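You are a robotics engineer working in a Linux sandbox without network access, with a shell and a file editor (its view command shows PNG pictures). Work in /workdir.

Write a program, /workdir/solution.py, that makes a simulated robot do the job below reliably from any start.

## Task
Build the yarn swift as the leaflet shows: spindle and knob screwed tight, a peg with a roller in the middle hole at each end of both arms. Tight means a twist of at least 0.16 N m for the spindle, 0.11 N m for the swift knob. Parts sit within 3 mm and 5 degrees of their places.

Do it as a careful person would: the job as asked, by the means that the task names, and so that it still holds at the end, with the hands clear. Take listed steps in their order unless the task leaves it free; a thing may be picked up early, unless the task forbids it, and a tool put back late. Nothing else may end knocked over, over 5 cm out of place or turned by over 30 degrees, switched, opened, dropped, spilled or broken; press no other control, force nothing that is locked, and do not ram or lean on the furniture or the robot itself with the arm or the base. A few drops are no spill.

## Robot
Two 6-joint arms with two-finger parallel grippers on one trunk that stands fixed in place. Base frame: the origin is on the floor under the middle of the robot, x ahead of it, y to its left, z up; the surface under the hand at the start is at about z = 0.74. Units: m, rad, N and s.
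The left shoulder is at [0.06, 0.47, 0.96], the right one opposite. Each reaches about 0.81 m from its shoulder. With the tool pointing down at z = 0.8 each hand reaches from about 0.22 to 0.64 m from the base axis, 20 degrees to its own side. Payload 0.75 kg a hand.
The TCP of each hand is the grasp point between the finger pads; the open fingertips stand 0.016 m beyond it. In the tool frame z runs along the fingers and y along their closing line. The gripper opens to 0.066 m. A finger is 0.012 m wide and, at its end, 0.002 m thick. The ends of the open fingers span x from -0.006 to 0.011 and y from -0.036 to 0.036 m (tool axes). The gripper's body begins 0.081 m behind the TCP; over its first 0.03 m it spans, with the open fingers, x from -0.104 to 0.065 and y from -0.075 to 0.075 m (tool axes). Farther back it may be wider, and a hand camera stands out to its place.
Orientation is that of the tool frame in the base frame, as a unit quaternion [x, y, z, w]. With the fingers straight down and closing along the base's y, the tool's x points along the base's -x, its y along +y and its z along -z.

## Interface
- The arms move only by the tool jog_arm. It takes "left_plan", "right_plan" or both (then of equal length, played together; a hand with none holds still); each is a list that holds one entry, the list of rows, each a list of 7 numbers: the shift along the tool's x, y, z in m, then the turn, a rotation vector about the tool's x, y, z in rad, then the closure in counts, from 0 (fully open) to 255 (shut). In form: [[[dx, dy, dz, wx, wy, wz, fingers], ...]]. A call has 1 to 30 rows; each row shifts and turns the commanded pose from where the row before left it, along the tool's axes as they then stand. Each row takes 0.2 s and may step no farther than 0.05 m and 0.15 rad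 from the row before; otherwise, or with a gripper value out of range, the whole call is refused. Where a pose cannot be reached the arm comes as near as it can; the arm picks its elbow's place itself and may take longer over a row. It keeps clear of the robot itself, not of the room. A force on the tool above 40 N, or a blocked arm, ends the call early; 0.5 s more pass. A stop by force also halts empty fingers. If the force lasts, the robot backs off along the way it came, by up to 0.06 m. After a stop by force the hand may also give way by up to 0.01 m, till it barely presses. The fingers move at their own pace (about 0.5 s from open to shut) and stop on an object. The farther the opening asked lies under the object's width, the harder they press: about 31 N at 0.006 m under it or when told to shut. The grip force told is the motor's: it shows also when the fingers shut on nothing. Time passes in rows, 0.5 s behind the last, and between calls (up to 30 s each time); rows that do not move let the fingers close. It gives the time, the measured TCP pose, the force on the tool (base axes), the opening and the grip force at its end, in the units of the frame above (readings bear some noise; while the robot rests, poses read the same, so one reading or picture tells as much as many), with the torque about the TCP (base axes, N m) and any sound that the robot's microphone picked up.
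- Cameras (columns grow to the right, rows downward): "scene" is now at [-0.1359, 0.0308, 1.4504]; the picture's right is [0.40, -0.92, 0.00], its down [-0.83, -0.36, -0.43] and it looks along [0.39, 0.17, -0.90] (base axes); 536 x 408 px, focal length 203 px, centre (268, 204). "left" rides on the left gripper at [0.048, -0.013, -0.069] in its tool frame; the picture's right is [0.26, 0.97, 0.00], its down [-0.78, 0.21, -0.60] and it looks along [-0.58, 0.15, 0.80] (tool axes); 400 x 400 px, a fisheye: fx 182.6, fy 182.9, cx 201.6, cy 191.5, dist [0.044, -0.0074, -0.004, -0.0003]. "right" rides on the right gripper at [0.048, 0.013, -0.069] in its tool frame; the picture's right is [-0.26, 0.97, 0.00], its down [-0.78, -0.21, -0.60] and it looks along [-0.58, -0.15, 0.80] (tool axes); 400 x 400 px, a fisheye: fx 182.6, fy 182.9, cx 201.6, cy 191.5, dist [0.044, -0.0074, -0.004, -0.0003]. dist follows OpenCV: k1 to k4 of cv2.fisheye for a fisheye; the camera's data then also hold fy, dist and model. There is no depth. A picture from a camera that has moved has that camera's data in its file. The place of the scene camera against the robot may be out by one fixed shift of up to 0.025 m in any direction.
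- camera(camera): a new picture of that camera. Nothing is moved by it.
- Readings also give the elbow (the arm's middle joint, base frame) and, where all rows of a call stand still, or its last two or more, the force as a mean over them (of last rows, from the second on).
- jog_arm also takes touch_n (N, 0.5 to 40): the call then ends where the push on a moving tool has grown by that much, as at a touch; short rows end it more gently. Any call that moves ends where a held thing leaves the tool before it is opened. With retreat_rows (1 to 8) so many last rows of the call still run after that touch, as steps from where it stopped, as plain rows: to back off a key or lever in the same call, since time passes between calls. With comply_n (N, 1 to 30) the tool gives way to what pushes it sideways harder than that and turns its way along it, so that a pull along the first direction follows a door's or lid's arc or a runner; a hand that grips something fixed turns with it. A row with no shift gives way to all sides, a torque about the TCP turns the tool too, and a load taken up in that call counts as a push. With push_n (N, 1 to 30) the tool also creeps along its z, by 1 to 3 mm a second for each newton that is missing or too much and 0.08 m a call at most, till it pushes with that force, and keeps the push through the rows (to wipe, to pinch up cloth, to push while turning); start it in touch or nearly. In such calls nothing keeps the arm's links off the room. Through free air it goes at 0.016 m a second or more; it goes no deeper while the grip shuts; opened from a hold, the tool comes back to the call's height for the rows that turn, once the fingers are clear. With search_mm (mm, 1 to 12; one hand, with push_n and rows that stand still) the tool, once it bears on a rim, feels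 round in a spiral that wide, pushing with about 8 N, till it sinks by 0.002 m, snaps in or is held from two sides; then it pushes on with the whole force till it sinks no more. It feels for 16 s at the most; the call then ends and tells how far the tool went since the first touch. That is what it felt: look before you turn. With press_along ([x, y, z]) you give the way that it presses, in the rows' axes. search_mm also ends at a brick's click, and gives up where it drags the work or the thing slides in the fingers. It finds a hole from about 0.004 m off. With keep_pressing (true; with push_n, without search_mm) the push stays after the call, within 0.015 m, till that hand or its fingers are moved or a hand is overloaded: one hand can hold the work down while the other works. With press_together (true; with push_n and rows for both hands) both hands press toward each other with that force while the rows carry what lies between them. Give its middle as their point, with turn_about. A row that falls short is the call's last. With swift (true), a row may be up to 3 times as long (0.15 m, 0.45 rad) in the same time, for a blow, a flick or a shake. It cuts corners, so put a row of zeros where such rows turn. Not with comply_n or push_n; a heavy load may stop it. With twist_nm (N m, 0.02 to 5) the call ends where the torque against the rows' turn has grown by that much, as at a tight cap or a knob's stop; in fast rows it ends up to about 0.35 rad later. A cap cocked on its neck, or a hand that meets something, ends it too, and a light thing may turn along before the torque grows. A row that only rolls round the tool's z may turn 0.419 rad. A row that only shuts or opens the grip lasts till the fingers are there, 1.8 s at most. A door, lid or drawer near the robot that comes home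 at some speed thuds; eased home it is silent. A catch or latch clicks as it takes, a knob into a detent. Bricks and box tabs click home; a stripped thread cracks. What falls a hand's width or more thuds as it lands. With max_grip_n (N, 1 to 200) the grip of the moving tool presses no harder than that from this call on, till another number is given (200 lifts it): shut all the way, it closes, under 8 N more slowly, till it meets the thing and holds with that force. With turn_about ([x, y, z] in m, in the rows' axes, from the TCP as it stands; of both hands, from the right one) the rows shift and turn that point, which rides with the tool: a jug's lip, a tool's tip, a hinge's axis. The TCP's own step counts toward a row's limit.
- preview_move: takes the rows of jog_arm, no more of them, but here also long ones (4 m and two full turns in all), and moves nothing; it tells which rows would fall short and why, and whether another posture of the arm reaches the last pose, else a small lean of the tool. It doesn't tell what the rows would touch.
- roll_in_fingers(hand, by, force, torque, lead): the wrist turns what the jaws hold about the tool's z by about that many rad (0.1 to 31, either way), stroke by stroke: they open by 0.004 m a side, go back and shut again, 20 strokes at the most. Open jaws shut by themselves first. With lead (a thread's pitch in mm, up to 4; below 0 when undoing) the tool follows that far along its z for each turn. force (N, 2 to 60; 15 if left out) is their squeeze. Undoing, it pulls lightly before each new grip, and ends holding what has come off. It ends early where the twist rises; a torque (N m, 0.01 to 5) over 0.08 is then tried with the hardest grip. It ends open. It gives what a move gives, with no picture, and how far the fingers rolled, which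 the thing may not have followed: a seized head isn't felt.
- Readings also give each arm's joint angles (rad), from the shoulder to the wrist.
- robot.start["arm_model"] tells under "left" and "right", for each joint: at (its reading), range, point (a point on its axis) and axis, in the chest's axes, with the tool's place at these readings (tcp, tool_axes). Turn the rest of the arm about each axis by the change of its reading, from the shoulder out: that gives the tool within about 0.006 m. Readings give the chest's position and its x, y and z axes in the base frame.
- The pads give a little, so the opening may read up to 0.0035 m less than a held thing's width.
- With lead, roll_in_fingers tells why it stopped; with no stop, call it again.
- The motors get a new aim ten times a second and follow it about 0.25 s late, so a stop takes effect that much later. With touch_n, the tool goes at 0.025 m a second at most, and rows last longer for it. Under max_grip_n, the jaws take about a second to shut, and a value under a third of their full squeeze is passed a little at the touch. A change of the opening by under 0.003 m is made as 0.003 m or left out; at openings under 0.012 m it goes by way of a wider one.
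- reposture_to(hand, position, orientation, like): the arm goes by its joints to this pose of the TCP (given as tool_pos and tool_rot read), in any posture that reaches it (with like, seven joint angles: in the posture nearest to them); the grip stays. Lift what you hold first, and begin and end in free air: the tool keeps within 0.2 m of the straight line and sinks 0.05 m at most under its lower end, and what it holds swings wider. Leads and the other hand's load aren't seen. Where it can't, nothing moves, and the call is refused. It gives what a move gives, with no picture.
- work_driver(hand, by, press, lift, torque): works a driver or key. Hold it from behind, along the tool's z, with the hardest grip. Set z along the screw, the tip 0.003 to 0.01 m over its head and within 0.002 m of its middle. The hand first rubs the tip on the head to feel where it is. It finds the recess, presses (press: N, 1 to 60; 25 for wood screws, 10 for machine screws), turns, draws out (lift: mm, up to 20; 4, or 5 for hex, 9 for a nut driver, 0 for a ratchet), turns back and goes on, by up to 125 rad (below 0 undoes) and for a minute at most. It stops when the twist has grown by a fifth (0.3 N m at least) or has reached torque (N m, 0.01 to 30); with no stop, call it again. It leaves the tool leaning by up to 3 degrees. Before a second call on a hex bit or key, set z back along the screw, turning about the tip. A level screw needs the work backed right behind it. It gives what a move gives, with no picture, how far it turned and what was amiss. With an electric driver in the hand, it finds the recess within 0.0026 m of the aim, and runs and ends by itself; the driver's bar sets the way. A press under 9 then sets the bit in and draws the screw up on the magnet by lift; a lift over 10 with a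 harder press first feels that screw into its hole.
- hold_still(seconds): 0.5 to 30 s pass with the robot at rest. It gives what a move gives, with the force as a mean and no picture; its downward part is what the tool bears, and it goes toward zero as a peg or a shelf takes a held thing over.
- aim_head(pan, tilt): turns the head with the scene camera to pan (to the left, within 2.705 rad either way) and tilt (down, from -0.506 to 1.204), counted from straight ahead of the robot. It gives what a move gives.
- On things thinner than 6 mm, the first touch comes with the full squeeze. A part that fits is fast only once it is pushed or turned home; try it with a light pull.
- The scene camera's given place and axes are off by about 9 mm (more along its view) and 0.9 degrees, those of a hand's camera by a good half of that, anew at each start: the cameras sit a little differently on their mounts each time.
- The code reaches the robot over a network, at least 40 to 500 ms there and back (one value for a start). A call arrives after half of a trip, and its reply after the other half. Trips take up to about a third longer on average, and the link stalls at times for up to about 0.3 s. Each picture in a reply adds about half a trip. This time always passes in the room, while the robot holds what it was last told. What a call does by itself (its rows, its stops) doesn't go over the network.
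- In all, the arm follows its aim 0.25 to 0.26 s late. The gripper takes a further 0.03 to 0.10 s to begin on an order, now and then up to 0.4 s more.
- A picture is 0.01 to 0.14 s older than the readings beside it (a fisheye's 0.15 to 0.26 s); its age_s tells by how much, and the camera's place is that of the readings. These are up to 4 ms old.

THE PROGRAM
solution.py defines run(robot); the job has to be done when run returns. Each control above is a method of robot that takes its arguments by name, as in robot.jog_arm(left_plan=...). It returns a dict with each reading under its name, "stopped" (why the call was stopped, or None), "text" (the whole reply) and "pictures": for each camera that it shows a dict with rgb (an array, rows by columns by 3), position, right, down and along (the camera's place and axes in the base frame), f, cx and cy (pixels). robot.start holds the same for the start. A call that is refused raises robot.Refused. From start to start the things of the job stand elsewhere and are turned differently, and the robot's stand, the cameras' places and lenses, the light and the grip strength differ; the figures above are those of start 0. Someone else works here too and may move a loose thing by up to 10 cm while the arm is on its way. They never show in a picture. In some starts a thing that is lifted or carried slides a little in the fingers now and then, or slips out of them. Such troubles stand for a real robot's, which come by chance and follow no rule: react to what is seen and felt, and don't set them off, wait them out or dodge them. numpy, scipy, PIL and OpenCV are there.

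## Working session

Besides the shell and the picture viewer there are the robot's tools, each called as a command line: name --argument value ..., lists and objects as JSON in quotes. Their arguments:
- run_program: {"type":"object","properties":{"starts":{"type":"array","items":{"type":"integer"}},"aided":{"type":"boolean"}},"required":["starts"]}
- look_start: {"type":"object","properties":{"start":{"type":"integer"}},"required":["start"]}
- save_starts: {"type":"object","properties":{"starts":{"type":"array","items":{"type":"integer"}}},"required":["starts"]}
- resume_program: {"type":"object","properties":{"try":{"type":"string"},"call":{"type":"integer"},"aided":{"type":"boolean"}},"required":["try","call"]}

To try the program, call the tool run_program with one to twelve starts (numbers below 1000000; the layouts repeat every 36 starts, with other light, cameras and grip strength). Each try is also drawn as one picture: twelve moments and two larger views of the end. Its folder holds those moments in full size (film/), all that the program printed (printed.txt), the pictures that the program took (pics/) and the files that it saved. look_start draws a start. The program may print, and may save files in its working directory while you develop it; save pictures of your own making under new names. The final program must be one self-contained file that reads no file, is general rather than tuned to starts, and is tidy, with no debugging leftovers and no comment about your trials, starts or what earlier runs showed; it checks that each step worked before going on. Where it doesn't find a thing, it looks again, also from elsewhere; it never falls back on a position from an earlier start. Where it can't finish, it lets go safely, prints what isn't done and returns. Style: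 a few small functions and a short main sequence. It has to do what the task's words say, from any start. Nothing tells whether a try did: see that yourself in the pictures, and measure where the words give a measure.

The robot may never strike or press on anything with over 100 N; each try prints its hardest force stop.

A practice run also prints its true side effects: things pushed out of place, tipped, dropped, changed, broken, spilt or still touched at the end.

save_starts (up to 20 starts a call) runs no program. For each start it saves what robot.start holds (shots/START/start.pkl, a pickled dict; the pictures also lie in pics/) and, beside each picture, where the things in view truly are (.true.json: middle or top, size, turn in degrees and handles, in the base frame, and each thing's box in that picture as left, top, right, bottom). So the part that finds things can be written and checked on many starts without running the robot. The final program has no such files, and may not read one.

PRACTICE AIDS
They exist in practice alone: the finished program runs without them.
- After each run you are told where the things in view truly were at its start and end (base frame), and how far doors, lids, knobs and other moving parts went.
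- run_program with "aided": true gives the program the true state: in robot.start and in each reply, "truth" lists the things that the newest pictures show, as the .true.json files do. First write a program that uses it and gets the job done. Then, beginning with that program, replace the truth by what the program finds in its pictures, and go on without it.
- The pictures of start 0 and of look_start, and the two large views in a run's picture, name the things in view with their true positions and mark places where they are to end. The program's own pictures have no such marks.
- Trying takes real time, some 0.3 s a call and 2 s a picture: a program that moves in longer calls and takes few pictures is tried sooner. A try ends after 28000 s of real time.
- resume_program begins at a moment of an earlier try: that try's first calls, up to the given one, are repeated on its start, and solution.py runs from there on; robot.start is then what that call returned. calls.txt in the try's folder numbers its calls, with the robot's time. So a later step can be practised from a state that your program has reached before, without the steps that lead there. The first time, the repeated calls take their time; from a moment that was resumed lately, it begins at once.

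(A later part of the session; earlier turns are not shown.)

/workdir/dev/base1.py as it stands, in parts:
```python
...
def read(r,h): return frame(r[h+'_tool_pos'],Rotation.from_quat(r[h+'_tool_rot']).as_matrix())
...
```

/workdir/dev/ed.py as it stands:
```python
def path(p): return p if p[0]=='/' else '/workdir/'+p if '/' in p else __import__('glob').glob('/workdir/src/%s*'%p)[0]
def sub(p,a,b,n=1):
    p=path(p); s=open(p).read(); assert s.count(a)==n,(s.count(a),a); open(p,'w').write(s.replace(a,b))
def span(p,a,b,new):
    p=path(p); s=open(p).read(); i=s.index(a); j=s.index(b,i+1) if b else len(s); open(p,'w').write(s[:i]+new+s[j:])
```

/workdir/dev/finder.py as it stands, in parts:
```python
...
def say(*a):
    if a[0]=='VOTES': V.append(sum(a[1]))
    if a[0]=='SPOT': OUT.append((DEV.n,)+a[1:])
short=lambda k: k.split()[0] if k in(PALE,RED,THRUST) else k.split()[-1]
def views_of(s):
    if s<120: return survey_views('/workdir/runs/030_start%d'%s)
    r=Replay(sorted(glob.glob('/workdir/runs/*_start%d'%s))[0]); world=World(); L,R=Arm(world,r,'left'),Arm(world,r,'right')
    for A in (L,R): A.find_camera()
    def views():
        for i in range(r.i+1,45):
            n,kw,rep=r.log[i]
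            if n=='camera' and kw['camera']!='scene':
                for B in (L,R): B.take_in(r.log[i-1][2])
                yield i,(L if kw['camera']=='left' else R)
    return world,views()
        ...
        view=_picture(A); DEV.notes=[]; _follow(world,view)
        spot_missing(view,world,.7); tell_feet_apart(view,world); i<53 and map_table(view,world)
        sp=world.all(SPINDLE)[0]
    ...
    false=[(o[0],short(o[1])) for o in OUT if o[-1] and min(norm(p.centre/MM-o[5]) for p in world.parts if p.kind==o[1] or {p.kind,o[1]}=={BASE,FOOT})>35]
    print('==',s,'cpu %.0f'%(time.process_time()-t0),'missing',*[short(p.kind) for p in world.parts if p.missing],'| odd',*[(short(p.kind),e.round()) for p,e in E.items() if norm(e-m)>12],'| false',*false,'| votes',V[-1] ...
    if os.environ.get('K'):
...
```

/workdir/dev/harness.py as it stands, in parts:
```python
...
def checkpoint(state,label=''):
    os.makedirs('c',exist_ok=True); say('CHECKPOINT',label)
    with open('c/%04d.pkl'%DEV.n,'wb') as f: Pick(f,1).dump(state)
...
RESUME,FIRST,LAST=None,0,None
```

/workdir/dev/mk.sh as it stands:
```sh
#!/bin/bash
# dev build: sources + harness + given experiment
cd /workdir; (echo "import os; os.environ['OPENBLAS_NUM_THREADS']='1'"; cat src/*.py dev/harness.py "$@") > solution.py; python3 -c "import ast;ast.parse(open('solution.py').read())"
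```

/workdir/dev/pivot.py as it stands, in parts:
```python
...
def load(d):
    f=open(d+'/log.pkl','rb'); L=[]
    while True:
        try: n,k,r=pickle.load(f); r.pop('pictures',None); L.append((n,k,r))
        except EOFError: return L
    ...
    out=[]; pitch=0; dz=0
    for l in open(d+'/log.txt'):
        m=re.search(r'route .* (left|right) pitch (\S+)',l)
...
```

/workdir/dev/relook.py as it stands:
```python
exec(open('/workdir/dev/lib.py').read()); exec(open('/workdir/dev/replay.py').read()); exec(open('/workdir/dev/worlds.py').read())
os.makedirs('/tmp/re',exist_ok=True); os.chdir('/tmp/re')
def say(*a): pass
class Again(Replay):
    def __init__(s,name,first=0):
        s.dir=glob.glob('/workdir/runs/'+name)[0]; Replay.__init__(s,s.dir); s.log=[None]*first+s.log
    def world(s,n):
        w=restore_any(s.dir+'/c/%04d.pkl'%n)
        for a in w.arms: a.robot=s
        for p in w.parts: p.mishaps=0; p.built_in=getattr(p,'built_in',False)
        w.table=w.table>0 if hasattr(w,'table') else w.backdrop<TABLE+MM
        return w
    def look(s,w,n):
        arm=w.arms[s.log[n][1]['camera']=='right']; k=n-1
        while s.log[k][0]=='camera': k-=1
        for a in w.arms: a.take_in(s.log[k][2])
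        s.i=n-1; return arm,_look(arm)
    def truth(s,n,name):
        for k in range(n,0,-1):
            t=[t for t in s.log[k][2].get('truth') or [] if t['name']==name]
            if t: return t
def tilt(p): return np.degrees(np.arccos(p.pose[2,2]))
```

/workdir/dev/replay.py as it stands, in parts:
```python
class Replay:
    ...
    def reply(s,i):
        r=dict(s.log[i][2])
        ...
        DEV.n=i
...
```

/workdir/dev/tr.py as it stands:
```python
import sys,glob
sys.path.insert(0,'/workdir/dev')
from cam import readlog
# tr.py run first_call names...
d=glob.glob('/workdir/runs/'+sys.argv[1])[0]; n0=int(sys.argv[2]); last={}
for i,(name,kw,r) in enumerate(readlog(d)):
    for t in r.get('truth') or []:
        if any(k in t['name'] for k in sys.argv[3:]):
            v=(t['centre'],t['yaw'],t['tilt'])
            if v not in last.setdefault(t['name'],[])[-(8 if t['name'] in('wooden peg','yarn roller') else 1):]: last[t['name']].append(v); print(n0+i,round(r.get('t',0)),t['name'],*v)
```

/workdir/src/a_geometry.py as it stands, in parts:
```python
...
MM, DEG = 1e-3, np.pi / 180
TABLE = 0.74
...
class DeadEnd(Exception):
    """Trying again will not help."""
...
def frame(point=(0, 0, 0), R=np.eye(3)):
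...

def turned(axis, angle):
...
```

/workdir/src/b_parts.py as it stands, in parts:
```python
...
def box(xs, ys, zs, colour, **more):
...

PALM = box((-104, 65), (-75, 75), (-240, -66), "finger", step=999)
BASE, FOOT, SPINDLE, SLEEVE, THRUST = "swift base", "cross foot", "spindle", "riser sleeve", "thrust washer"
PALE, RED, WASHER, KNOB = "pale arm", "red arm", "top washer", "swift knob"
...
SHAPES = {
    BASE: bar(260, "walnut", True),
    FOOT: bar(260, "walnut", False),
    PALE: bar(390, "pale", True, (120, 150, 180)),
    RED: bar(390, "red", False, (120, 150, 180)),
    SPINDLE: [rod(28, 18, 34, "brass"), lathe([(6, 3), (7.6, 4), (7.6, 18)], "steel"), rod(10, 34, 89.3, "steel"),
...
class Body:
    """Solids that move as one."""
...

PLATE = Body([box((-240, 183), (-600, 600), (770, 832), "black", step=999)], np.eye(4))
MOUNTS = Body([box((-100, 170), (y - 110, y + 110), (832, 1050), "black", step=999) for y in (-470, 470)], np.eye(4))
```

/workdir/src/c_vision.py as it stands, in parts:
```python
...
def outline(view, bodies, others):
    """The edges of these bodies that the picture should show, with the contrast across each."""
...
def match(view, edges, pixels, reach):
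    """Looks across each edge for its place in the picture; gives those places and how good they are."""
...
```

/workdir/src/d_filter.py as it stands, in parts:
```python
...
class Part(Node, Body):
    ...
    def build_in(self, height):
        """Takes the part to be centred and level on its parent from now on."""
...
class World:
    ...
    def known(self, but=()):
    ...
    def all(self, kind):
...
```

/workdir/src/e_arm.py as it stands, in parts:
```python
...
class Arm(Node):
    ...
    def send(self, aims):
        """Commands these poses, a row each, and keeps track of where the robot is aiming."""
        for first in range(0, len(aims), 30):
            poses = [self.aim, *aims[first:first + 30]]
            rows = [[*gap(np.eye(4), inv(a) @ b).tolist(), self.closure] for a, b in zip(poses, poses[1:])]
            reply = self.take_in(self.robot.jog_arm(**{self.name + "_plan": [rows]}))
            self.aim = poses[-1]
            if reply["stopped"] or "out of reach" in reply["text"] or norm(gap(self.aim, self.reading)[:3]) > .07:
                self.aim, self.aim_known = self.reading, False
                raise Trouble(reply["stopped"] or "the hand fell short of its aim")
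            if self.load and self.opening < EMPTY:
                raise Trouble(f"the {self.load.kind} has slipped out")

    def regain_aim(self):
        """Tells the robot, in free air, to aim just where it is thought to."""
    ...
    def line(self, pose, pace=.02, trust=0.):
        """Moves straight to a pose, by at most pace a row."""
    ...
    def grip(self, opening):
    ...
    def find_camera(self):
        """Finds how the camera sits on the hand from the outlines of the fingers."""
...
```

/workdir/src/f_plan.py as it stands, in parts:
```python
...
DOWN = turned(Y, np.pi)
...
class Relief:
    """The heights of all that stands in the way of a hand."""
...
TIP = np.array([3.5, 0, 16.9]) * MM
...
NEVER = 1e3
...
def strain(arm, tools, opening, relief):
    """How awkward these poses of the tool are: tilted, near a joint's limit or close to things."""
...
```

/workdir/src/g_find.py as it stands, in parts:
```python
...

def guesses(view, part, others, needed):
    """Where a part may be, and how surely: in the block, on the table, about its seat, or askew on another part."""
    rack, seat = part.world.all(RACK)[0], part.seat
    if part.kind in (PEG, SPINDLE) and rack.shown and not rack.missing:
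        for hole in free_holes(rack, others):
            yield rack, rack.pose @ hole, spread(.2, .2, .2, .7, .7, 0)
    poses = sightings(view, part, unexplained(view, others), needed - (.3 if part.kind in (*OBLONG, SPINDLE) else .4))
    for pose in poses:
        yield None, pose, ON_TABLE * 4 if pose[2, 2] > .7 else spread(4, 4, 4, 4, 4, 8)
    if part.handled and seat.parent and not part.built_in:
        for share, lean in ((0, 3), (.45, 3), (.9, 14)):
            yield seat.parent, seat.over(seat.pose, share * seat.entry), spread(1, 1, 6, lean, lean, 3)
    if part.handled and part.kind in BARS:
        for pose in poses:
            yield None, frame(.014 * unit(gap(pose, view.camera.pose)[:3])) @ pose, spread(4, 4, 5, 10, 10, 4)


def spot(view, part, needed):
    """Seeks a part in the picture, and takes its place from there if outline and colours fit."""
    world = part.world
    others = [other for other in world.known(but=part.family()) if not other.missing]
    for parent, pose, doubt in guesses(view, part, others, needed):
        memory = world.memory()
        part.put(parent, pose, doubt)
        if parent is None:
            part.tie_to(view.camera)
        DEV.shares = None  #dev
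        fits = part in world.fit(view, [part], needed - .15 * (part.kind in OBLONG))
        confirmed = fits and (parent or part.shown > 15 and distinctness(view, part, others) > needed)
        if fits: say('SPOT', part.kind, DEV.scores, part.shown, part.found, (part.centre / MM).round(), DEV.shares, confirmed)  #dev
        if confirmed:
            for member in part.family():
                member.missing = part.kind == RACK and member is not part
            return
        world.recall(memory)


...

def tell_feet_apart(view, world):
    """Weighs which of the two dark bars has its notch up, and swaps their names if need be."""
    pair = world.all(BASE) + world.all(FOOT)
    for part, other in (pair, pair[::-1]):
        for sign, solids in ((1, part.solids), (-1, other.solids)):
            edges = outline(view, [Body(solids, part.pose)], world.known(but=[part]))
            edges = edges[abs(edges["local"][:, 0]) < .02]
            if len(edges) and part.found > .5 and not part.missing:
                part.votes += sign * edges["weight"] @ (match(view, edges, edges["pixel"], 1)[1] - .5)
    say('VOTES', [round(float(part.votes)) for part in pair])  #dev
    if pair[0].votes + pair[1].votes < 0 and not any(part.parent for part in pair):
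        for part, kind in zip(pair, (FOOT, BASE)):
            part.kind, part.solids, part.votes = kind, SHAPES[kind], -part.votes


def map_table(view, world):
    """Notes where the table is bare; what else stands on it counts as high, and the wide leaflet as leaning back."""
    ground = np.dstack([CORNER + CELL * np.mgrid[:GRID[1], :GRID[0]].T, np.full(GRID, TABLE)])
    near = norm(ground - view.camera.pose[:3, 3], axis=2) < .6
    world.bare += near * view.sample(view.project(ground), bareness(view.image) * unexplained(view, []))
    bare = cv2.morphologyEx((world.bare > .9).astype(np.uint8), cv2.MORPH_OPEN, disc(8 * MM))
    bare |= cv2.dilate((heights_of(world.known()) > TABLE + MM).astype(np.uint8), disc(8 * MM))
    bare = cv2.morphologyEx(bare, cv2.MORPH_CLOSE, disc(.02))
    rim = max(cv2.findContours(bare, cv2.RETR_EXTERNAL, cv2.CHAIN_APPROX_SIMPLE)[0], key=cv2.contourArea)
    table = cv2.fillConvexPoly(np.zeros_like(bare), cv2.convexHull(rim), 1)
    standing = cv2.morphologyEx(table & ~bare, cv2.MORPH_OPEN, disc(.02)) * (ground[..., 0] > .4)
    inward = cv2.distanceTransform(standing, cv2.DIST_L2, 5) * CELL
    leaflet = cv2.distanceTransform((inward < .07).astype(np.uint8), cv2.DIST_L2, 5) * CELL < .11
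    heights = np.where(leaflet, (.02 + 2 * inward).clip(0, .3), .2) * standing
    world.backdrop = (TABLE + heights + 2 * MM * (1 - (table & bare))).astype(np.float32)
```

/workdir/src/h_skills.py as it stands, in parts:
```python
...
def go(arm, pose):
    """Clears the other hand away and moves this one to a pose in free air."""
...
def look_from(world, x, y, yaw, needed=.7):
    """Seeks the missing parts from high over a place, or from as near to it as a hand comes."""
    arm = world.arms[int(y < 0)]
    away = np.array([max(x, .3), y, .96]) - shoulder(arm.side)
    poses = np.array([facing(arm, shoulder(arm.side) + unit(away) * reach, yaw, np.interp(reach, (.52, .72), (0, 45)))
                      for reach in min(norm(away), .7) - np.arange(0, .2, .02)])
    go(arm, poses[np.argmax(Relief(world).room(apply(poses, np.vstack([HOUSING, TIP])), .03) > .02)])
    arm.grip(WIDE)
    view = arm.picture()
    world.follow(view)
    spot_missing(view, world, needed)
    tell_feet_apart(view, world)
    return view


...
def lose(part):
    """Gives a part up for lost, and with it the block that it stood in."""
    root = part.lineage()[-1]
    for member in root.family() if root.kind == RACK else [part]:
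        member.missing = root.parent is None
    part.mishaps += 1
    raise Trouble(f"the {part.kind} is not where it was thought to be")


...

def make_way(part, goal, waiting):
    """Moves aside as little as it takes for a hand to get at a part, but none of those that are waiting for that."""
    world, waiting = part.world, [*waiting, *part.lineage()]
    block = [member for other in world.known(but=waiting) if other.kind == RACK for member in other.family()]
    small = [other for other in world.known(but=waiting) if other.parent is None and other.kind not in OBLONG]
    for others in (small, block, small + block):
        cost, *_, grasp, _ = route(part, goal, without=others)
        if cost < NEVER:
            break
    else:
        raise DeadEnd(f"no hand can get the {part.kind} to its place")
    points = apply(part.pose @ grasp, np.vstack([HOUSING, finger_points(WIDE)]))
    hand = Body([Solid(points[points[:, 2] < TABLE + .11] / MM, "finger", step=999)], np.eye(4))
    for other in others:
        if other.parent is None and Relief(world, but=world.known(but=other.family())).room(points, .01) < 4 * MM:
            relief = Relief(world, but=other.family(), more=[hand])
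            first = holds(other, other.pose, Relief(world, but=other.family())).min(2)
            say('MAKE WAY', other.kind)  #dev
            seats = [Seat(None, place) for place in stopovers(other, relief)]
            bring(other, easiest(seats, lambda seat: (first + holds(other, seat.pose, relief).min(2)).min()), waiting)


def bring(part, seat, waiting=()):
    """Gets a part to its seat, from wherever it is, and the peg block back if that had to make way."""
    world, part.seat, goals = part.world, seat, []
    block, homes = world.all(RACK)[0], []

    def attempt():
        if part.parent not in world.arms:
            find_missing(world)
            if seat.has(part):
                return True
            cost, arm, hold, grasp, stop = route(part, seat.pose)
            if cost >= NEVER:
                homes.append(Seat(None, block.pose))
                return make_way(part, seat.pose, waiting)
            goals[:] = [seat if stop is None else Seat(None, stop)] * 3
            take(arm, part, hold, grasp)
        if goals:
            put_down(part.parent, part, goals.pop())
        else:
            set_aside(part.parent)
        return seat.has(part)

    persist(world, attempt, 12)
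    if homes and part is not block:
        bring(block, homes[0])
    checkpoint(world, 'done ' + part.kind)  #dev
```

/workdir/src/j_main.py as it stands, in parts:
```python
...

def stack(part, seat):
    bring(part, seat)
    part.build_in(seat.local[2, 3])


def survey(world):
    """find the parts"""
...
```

```bash
cd /workdir && cp -r src old/ctx10 && python3 - <<'E'
exec(open('dev/ed.py').read())
span('g_','def tell_feet_apart','def map_table','''def tell_apart(view, pair):
    """Weighs which of two bars of one length has its notch up, and swaps their names if need be."""
    world = pair[0].world
    for part, other in (pair, pair[::-1]):
        for sign, solids in ((1, part.solids), (-1, other.solids)):
            edges = outline(view, [Body(solids, part.pose)], world.known(but=[part]))
            edges = edges[abs(edges["local"][:, 0]) < .02]
            if len(edges) and part.found > .5 and not part.missing:
                part.votes += sign * edges["weight"] @ (match(view, edges, edges["pixel"], 1)[1] - .5)
    say('VOTES', [round(float(part.votes)) for part in pair], pair[0].kind)  #dev
    if pair[0].votes + pair[1].votes < 0 and not any(part.parent for part in pair):
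        for part, kind in zip(pair, [part.kind for part in pair[::-1]]):
            part.kind, part.solids, part.votes = kind, SHAPES[kind], -part.votes


''')
sub('f_','''    tell_feet_apart(view, world)
''','''    tell_apart(view, world.all(BASE) + world.all(FOOT))
    tell_apart(view, world.all(PALE) + world.all(RED))
''')
sub('dev/finder.py',"tell_feet_apart(view,world)","tell_apart(view,world.all(BASE)+world.all(FOOT)); tell_apart(view,world.all(PALE)+world.all(RED))")
sub('dev/finder.py',"if a[0]=='VOTES': V.append(sum(a[1]))","if a[0]=='VOTES' and a[2]==PALE and (not V or V[-1]!=a[1]): V.append(a[1])")
sub('dev/finder.py',"'| votes',V[-1],","'| votes',*['%d,%d'%tuple(v) for v in V[:6]],")
E
grep -n tell_feet dev/*.py; tail -3 dev/finder.py; (timeout 560 python3 dev/finder.py 257 221 214 178 161 145 148 > /tmp/f1 2>&1 & timeout 560 python3 dev/finder.py 165 167 144 152 160 142 156 > /tmp/f2 2>&1; wait); cat /tmp/f1 /tmp/f2 | cut -c1-200
```

```text
dev/finder.py:23:        spot_missing(view,world,.7); tell_feet_apart(view,world); i<53 and map_table(view,world)
    with open('/workdir/dev/w/%d.pkl'%(s%36),'wb') as f:
        for A in world.arms: A.robot=None
        Pick(f,1).dump(world)
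Traceback (most recent call last):
  File "/workdir/dev/finder.py", line 20, in <module>
    world,views=views_of(s); OUT.clear(); V=[]; t0=time.process_time(); Q=[]
                ~~~~~~~~^^^
  File "/workdir/dev/finder.py", line 11, in views_of
    for A in (L,R): A.find_camera()
                    ~~~~~~~~~~~~~^^
  File "/workdir/src/e_arm.py", line 198, in find_camera
    self.grip(WIDE)
    ~~~~~~~~~^^^^^^
  File "/workdir/src/e_arm.py", line 165, in grip
    self.send([self.aim])
    ~~~~~~~~~^^^^^^^^^^^^
  File "/workdir/src/e_arm.py", line 118, in send
    raise Trouble(reply["stopped"] or "the hand fell short of its aim")
Trouble: the hand fell short of its aim
Traceback (most recent call last):
  File "/workdir/dev/finder.py", line 20, in <module>
    world,views=views_of(s); OUT.clear(); V=[]; t0=time.process_time(); Q=[]
                ~~~~~~~~^^^
  File "/workdir/dev/finder.py", line 11, in views_of
    for A in (L,R): A.find_camera()
                    ~~~~~~~~~~~~~^^
  File "/workdir/src/e_arm.py", line 198, in find_camera
    self.grip(WIDE)
    ~~~~~~~~~^^^^^^
  File "/workdir/src/e_arm.py", line 165, in grip
    self.send([self.aim])
    ~~~~~~~~~^^^^^^^^^^^^
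  File "/workdir/src/e_arm.py", line 118, in send
    raise Trouble(reply["stopped"] or "the hand fell short of its aim")
Trouble: the hand fell short of its aimTraceback (most recent call last):
  File "<stdin>", line 18, in <module>
  File "<string>", line 3, in sub
AssertionError: (0, '    tell_feet_apart(view, world)\n')
```

```bash
cd /workdir && grep -n tell_feet src/*.py; cat dev/replay.py; python3 - <<'E'
exec(open('dev/ed.py').read())
sub('h_','''    tell_feet_apart(view, world)
''','''    tell_apart(view, world.all(BASE) + world.all(FOOT))
    tell_apart(view, world.all(PALE) + world.all(RED))
''')
sub('dev/finder.py',"tell_feet_apart(view,world)","tell_apart(view,world.all(BASE)+world.all(FOOT)); tell_apart(view,world.all(PALE)+world.all(RED))")
sub('dev/finder.py',"if a[0]=='VOTES': V.append(sum(a[1]))","if a[0]=='VOTES' and a[2]==PALE and (not V or V[-1]!=a[1]): V.append(a[1])")
sub('dev/finder.py',"'| votes',V[-1],","'| votes',*['%d,%d'%tuple(v) for v in V[:6]],")
sub('dev/finder.py',"for A in (L,R): A.find_camera()","for A in (L,R): A.regain_aim(); A.find_camera()")
sub('dev/finder.py',"with open('/workdir/dev/w/%d.pkl'%(s%36),'wb')","with open('/tmp/w%d.pkl'%(s),'wb')")
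E
(timeout 560 python3 dev/finder.py 257 221 214 178 161 145 148 > /tmp/f1 2>&1 & timeout 560 python3 dev/finder.py 165 167 144 152 160 142 156 > /tmp/f2 2>&1; wait); cat /tmp/f1 /tmp/f2 | cut -c1-200
```

```text
src/h_skills.py:39:    tell_feet_apart(view, world)
class Replay:
    def __init__(s,d):
        s.log=readlog(d); s.start=s.log[0][2]; s.i=0
    def reply(s,i):
        r=dict(s.log[i][2])
        if s.log[i][0]=='camera':
            c=s.log[i][1]['camera']; p=dict(r['pictures'][c]); p['rgb']=DEV.rgb=cv2.imdecode(p['rgb'],1); r['pictures']={c:p}; DEV.pic=i
        DEV.n=i
        return r
    def camera(s,camera):
        s.i=next(i for i in range(s.i+1,len(s.log)) if s.log[i][0]=='camera' and s.log[i][1]['camera']==camera); return s.reply(s.i)
    def jog_arm(s,**kw):
        return s.reply(next(i for i in range(s.i+1,len(s.log)) if s.log[i][0]=='camera')-1)
def survey_views(d):
    r=Replay(d); world=World(); L,R=Arm(world,r,'left'),Arm(world,r,'right')
    for A in (R,L): A.find_camera()
    def views():
        for i in range(r.i+1,len(r.log)):
            n,kw,rep=r.log[i]
            if n=='camera' and kw['camera']!='scene':
                A=L if kw['camera']=='left' else R
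                for B in (L,R): B.take_in(r.log[i-1][2])
                yield i,A
    return world,views()
ALLT=pickle.load(open('/workdir/dev/allt.pkl','rb'))
Traceback (most recent call last):
  File "/workdir/src/e_arm.py", line 128, in regain_aim
    self.take_in(self.robot.reposture_to(
                 ^^^^^^^^^^^^^^^^^^^^^^^
AttributeError: 'Replay' object has no attribute 'reposture_to'

During handling of the above exception, another exception occurred:

Traceback (most recent call last):
  File "/workdir/dev/finder.py", line 20, in <module>
    world,views=views_of(s); OUT.clear(); V=[]; t0=time.process_time(); Q=[]
                ~~~~~~~~^^^
  File "/workdir/dev/finder.py", line 11, in views_of
    for A in (L,R): A.regain_aim(); A.find_camera()
                    ~~~~~~~~~~~~^^
  File "/workdir/src/e_arm.py", line 131, in regain_aim
    except self.robot.Refused as refusal:
           ^^^^^^^^^^^^^^^^^^
AttributeError: 'Replay' object has no attribute 'Refused'
Traceback (most recent call last):
  File "/workdir/src/e_arm.py", line 128, in regain_aim
    self.take_in(self.robot.reposture_to(
                 ^^^^^^^^^^^^^^^^^^^^^^^
AttributeError: 'Replay' object has no attribute 'reposture_to'

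During handling of the above exception, another exception occurred:

Traceback (most recent call last):
  File "/workdir/dev/finder.py", line 20, in <module>
    world,views=views_of(s); OUT.clear(); V=[]; t0=time.process_time(); Q=[]
                ~~~~~~~~^^^
  File "/workdir/dev/finder.py", line 11, in views_of
    for A in (L,R): A.regain_aim(); A.find_camera()
                    ~~~~~~~~~~~~^^
  File "/workdir/src/e_arm.py", line 131, in regain_aim
    except self.robot.Refused as refusal:
           ^^^^^^^^^^^^^^^^^^
AttributeError: 'Replay' object has no attribute 'Refused'
```

```bash
cd /workdir && python3 - <<'E'
exec(open('dev/ed.py').read())
sub('dev/replay.py',"def survey_views","    reposture_to=jog_arm\n    Refused=KeyError\ndef survey_views")
E
(timeout 560 python3 dev/finder.py 257 221 214 178 161 145 148 > /tmp/f1 2>&1 & timeout 560 python3 dev/finder.py 165 167 144 152 160 142 156 > /tmp/f2 2>&1; wait); cat /tmp/f1 /tmp/f2 | cut -c1-200
```

```text
Traceback (most recent call last):
  File "/workdir/dev/finder.py", line 20, in <module>
    world,views=views_of(s); OUT.clear(); V=[]; t0=time.process_time(); Q=[]
                ~~~~~~~~^^^
  File "/workdir/dev/finder.py", line 11, in views_of
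    for A in (L,R): A.regain_aim(); A.find_camera()
                                    ~~~~~~~~~~~~~^^
  File "/workdir/src/e_arm.py", line 198, in find_camera
    self.grip(WIDE)
    ~~~~~~~~~^^^^^^
  File "/workdir/src/e_arm.py", line 165, in grip
    self.send([self.aim])
    ~~~~~~~~~^^^^^^^^^^^^
  File "/workdir/src/e_arm.py", line 118, in send
    raise Trouble(reply["stopped"] or "the hand fell short of its aim")
Trouble: the hand fell short of its aim
Traceback (most recent call last):
  File "/workdir/dev/finder.py", line 20, in <module>
    world,views=views_of(s); OUT.clear(); V=[]; t0=time.process_time(); Q=[]
                ~~~~~~~~^^^
  File "/workdir/dev/finder.py", line 11, in views_of
    for A in (L,R): A.regain_aim(); A.find_camera()
                                    ~~~~~~~~~~~~~^^
  File "/workdir/src/e_arm.py", line 198, in find_camera
    self.grip(WIDE)
    ~~~~~~~~~^^^^^^
  File "/workdir/src/e_arm.py", line 165, in grip
    self.send([self.aim])
    ~~~~~~~~~^^^^^^^^^^^^
  File "/workdir/src/e_arm.py", line 118, in send
    raise Trouble(reply["stopped"] or "the hand fell short of its aim")
Trouble: the hand fell short of its aim
```

```bash
cd /workdir && python3 - <<'E'
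exec(open('dev/ed.py').read())
sub('dev/finder.py',"def views_of(s):","def _seq(s,**kw): s.i+=1; return s.reply(s.i)\nReplay.jog_arm=Replay.reposture_to=_seq\ndef views_of(s):")
E
(timeout 560 python3 dev/finder.py 257 221 214 178 161 145 148 > /tmp/f1 2>&1 & timeout 560 python3 dev/finder.py 165 167 144 152 160 146 156 > /tmp/f2 2>&1; wait); cat /tmp/f1 /tmp/f2 | cut -c1-200 | tail -20
```

```text
== 257 cpu 30 missing | odd | false (19, 'pale') | votes 0,0 -28,0 28,55 57,81 65,81 76,81 | spindle 33 0.87
== 221 cpu 31 missing | odd | false | votes 0,0 0,29 30,62 57,88 73,88 76,91 | spindle 30 0.91
== 214 cpu 34 missing spindle | odd | false | votes 0,0 0,2 0,33 34,50 74,64 117,89 | spindle -
== 178 cpu 35 missing spindle knob | odd | false | votes 0,0 32,20 55,52 96,66 96,73 103,83 | spindle -
== 161 cpu 29 missing spindle | odd | false | votes 0,21 0,49 32,50 45,97 79,100 82,100 | spindle -
== 145 cpu 33 missing | odd | false | votes 0,0 28,26 57,40 90,73 124,74 161,74 | spindle 172 0.86 0.70
== 148 cpu 27 missing | odd | false | votes 0,27 0,56 37,88 71,107 82,107 85,108 | spindle 87 0.95
== 165 cpu 28 missing | odd | false (19, 'red') | votes 0,0 0,10 27,37 39,39 70,65 78,68 | spindle 0 0.90 0.76
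== 167 cpu 36 missing | odd | false | votes 0,0 0,23 0,54 34,84 50,122 67,141 | spindle 7
== 144 cpu 27 missing knob | odd | false | votes 0,13 0,24 27,57 50,63 50,88 51,96 | spindle 3 0.98
== 152 cpu 27 missing spindle | odd | false | votes 0,14 0,54 37,84 75,98 86,98 90,102 | spindle -
== 160 cpu 30 missing | odd ('red', array([ 6., -7., -0.])) | false | votes 0,0 24,41 60,87 89,88 90,88 97,88 | spindle 82 0.84
== 146 cpu 29 missing | odd | false | votes 0,0 0,22 25,53 64,88 88,88 104,88 | spindle 162 0.87
== 156 cpu 27 missing | odd | false | votes 0,0 0,25 10,53 52,82 54,82 57,85 | spindle 2 0.88 0.95
```

```bash
cd /workdir && grep -H "TROUBLE" runs/04[0-7]_start*/log.txt | sed 's/runs\/0//; s/_start/_/; s/\/log.txt//; s/ TROUBLE the//; s/ is not where it was thought to be/ LOST/; s/ has slipped out/ slip/; s/\[\([0-9]*\) [0-9]*\]/\1/' | awk -F: '{a[$1]=a[$1] "; " $2} END{for(k in a) print k a[k]}' | sort | cut -c1-230; python3 - <<'E'
import pickle,numpy as np
T=pickle.load(open('/workdir/dev/allt.pkl','rb'))
for s in range(36):
    o=[(t['name'][:7],t['centre'][:2],t['yaw']) for t in T[s] if t['name'] in('swift base','cross foot','pale arm','red arm') and t['centre'][0]<.345]
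    if o: print(s,o)
E
```

```text
40_138; 166 cross foot LOST
41_121; 69 swift base LOST; 76 cross foot LOST
41_133; 76 swift base LOST
42_144; 781 fingers have met something beside the wooden peg
42_161; 96 swift base LOST
42_162; 580 swift knob LOST
42_164; 1176 yarn roller LOST; 1188 yarn roller LOST
42_174; 712 top washer LOST
44_147; 377 thrust washer LOST
44_149; 158 TROUBLE stopped in row 8 (left hand); 488 TROUBLE no free way for the hand; 490 TROUBLE no free way for the hand; 492 TROUBLE no free way for the hand; 494 TROUBLE no free way for the hand; 496 TROUBLE no free way for 
44_150; 109 TROUBLE stopped in row 8 (left hand); 156 TROUBLE stopped in row 4 (left hand)
44_151; 76 cross foot LOST
45_156; 108 cross foot LOST; 428 thrust washer LOST
45_159; 414 top washer LOST
45_160; 103 spindle LOST
45_185; 105 cross foot LOST; 109 cross foot LOST; 112 TROUBLE stopped in row 4 (left hand); 129 cross foot LOST; 145 cross foot LOST; 203 cross foot LOST; 228 cross foot LOST; 243 cross foot LOST
45_214; 110 cross foot LOST
46_185; 141 cross foot LOST
47_168; 52 swift base LOST
47_195; 157 cross foot does not go in
47_221; 799 fingers have met something beside the wooden peg
2 [('swift b', [0.307, 0.097], 77.0)]
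3 [('swift b', [0.278, 0.27], 77.0)]
4 [('cross f', [0.333, 0.541], -176.0)]
5 [('swift b', [0.334, 0.255], 39.0), ('red arm', [0.324, 0.782], 37.0)]
8 [('swift b', [0.343, 0.38], 174.0)]
12 [('pale ar', [0.311, 0.669], 10.0), ('red arm', [0.317, 0.793], -180.0)]
24 [('swift b', [0.246, 0.205], -90.0)]
27 [('cross f', [0.269, 0.114], -82.0)]
```

```bash
cd /workdir && python3 - <<'E'
exec(open('dev/ed.py').read())
sub('h_','''def make_way(part, goal, waiting):''','''def push_off_plate(part):
    """Pushes a part that lies too close to the robot's plate away from it, with the shut fingertips."""
    world, (x, y, _) = part.world, part.centre
    behind = frame((x - part.high[1] - .014, y, TABLE + .006))
    ways = [(arm, behind @ turned(Y, tilt * DEG) @ turned(Z, yaw) @ DOWN @ frame(-TIP))
            for arm in world.arms for tilt in (10, 20, 30, 40) for yaw in (0, np.pi)]
    relief = Relief(world, but=[part])
    cost = [strain(arm, tool[None], 0, relief)[0] for arm, tool in ways]
    if x > .25 or min(cost) >= NEVER:
        raise DeadEnd(f"no hand can get the {part.kind} to its place")
    arm, tool = ways[np.argmin(cost)]
    go(arm, frame((.04, 0, .1)) @ tool)
    arm.grip(0)
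    for shift in ((.01, 0, .04), (0, 0, .015), (0, 0, 0), (.28 - x, 0, 0), (.275 - x, 0, .06)):
        arm.line(frame(shift) @ tool, .005)
    part.missing = True


def make_way(part, goal, waiting):''')
sub('h_','''    else:
        raise DeadEnd(f"no hand can get the {part.kind} to its place")
    points''','''    else:
        return push_off_plate(part)
    points''')
E
cat > /tmp/x.py <<'E'
RESUME='047_start168/c/0058.pkl'; FIRST='lay_cross'; LAST='lay_cross'
E
sed -n 80,140p dev/harness.py; ls runs/047_start168/c | tail -2
```

```text
    DEV.notes=[]; t=time.process_time(); r=_follow(self,view); report(self); say('  wobble',mm(view.camera.parent.local[:6]),'cpu',time.process_time()-t); return r
Arm.picture,World.follow=picture,follow
class Enough(BaseException): pass
DEV.bad=0; DEV.limit=12
def say(*a):
    _say(*a); DEV.bad+={'TROUBLE':1,'MISSING':.15,'RETRY':.4}.get(a[0] if isinstance(a[0],str) else '',0)
    if DEV.bad>DEV.limit: DEV.bad=0; raise Enough('too much trouble')

def all_truth(): return DEV.truth if isinstance(DEV.truth,list) else sum(DEV.truth.values(),[])
def near_truth(p): return [(t['name'][:3],t['centre'],t['tilt']) if t['name']==PEG else t['tilt'] for t in all_truth() if t['name'] in(BASE,PALE) or t['name']==PEG and norm(t['centre'][:2]-p[:2])<.05]
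def resume(robot,path):
    world=restore('/workdir/runs/'+path,robot)
    for A in world.arms: A.take_in(robot.start)
    return world
def run(robot):
    robot=Logged(robot); t0=time.time(); DEV.share=1
    if RESUME: world=resume(robot,RESUME)
    else: world=World(); Arm(world,robot,'left'); Arm(world,robot,'right')
    try:
        for step in STEPS[FIRST:LAST]:
            say('STEP',step.__name__,'real %.0f'%(time.time()-t0)); step(world); robot.camera(camera='scene'); checkpoint(world,'after '+step.__name__)
        stand_clear(world); robot.camera(camera='scene'); say('FINISHED','real %.0f'%(time.time()-t0))
    except (Exception,Enough) as e:
        say('FAILED',traceback.format_exc()[-900:] if not isinstance(e,(Trouble,DeadEnd,Enough)) else e); print('FAILED',e)
RESUME,FIRST,LAST=None,0,None
mapf9a4df5b.npy
mapfb191998.npy
```

```bash
cd /workdir && echo "RESUME='047_start168/c/0058.pkl'; FIRST=1; LAST=2" > /tmp/x.py && ls runs/047_start168/c/005* && bash dev/mk.sh /tmp/x.py
```

```text
runs/047_start168/c/0051.pkl
runs/047_start168/c/0055.pkl
runs/047_start168/c/0057.pkl
```

```bash
cd /workdir && echo "RESUME='047_start168/c/0057.pkl'; FIRST=1; LAST=2" > /tmp/x.py && bash dev/mk.sh /tmp/x.py
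```

```text
(no output)
```

resume_program --try "047_start168" --call 57 --aided true

```text
start 168: the program ran to its end; ended at 320 s after 85 calls; force stops 0; side effects: none; picture: runs/048_start168/film.png
truly, at the start (base frame, m): swift base middle [0.246, 0.205, 0.75], turned -90.0 degrees; cross foot middle [0.483, 0.25, 0.75], turned -53.0 degrees; riser sleeve middle [0.314, 0.082, 0.75], turned 45.0 degrees; thrust washer middle [0.514, 0.016, 0.744], turned -56.0 degrees; pale arm middle [0.401, 0.422, 0.75], turned 6.0 degrees; red arm middle [0.358, 0.594, 0.75], turned -26.0 degrees; top washer middle [0.232, -0.156, 0.744], turned -4.0 degrees; wooden peg middle [0.506, -0.173, 0.786], turned -66.0 degrees; yarn roller middle [0.406, -0.066, 0.765], turned -90.0 degrees; wooden peg middle [0.525, -0.214, 0.786], turned -66.0 degrees; yarn roller middle [0.341, -0.074, 0.765], turned -64.0 degrees; wooden peg middle [0.543, -0.255, 0.786], turned -66.0 degrees; yarn roller middle [0.376, -0.167, 0.765], turned -125.0 degrees; wooden peg middle [0.561, -0.296, 0.786], turned -66.0 degrees; yarn roller middle [0.256, -0.302, 0.765], turned -120.0 degrees; spindle middle [0.519, -0.104, 0.751], turned 166.0 degrees
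truly, at the end (base frame, m): swift base middle [0.396, 0.139, 0.75], turned 88.0 degrees; cross foot middle [0.396, 0.138, 0.75], turned -2.0 degrees; riser sleeve middle [0.314, 0.082, 0.75], turned 45.0 degrees; thrust washer middle [0.514, 0.016, 0.744], turned -56.0 degrees; pale arm middle [0.401, 0.422, 0.75], turned 6.0 degrees; red arm middle [0.358, 0.594, 0.75], turned -26.0 degrees; top washer middle [0.232, -0.156, 0.744], turned -4.0 degrees; wooden peg middle [0.506, -0.173, 0.786], turned -66.0 degrees; yarn roller middle [0.406, -0.066, 0.765], turned -90.0 degrees; wooden peg middle [0.525, -0.214, 0.786], turned -66.0 degrees; yarn roller middle [0.341, -0.074, 0.765], turned -64.0 degrees; wooden peg middle [0.543, -0.255, 0.786], turned -66.0 degrees; yarn roller middle [0.376, -0.167, 0.765], turned -125.0 degrees; wooden peg middle [0.561, -0.296, 0.786], turned -66.0 degrees; yarn roller middle [0.256, -0.302, 0.765], turned -120.0 degrees; spindle middle [0.519, -0.104, 0.751], turned 166.0 degrees
```

```bash
cd /workdir && H=30 W=150 dev/l 48 168 0 30 "approach\|VOTES\|camera"; python3 dev/tr.py 048_start168 0 "swift base" | head -8
```

```text
0 150 swift base [0.232, 0.108, 0.75] -93.0 0
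11 190 swift base [0.266, 0.107, 0.75] -91.0 0
28 224 swift base [0.267, 0.107, 0.75] -91.0 0
29 226 swift base [0.268, 0.109, 0.782] -91.0 0
30 0 swift base [0.268, 0.11, 0.782] -91.0 0
31 234 swift base [0.394, 0.137, 0.803] 92.0 1
32 235 swift base [0.395, 0.135, 0.786] 86.0 1
34 238 swift base [0.393, 0.134, 0.762] 86.0 1
```

```bash
cd /workdir && python3 - <<'E'
exec(open('dev/ed.py').read())
sub('g_','def guesses(view','def whereabouts(view'); sub('g_','in guesses(view','in whereabouts(view')
sub('b_','''PALM = box((-104, 65), (-75, 75), (-240, -66), "finger", step=999)
BASE,''','BASE,')
sub('b_','PLATE = Body','''PALM = box((-104, 65), (-75, 75), (-240, -66), "finger", step=999)
PLATE = Body''')
sub('j_','''def stack(part, seat):
    bring(part, seat)
    part.build_in(seat.local[2, 3])


''','')
sub('h_','''    checkpoint(world, 'done ' + part.kind)  #dev
''','''    checkpoint(world, 'done ' + part.kind)  #dev


def stack(part, seat):
    """Brings a part to a seat on which it is to stay."""
    bring(part, seat)
    part.build_in(seat.local[2, 3])
''')
E
bash dev/mk.sh
```

```text
(no output)
```

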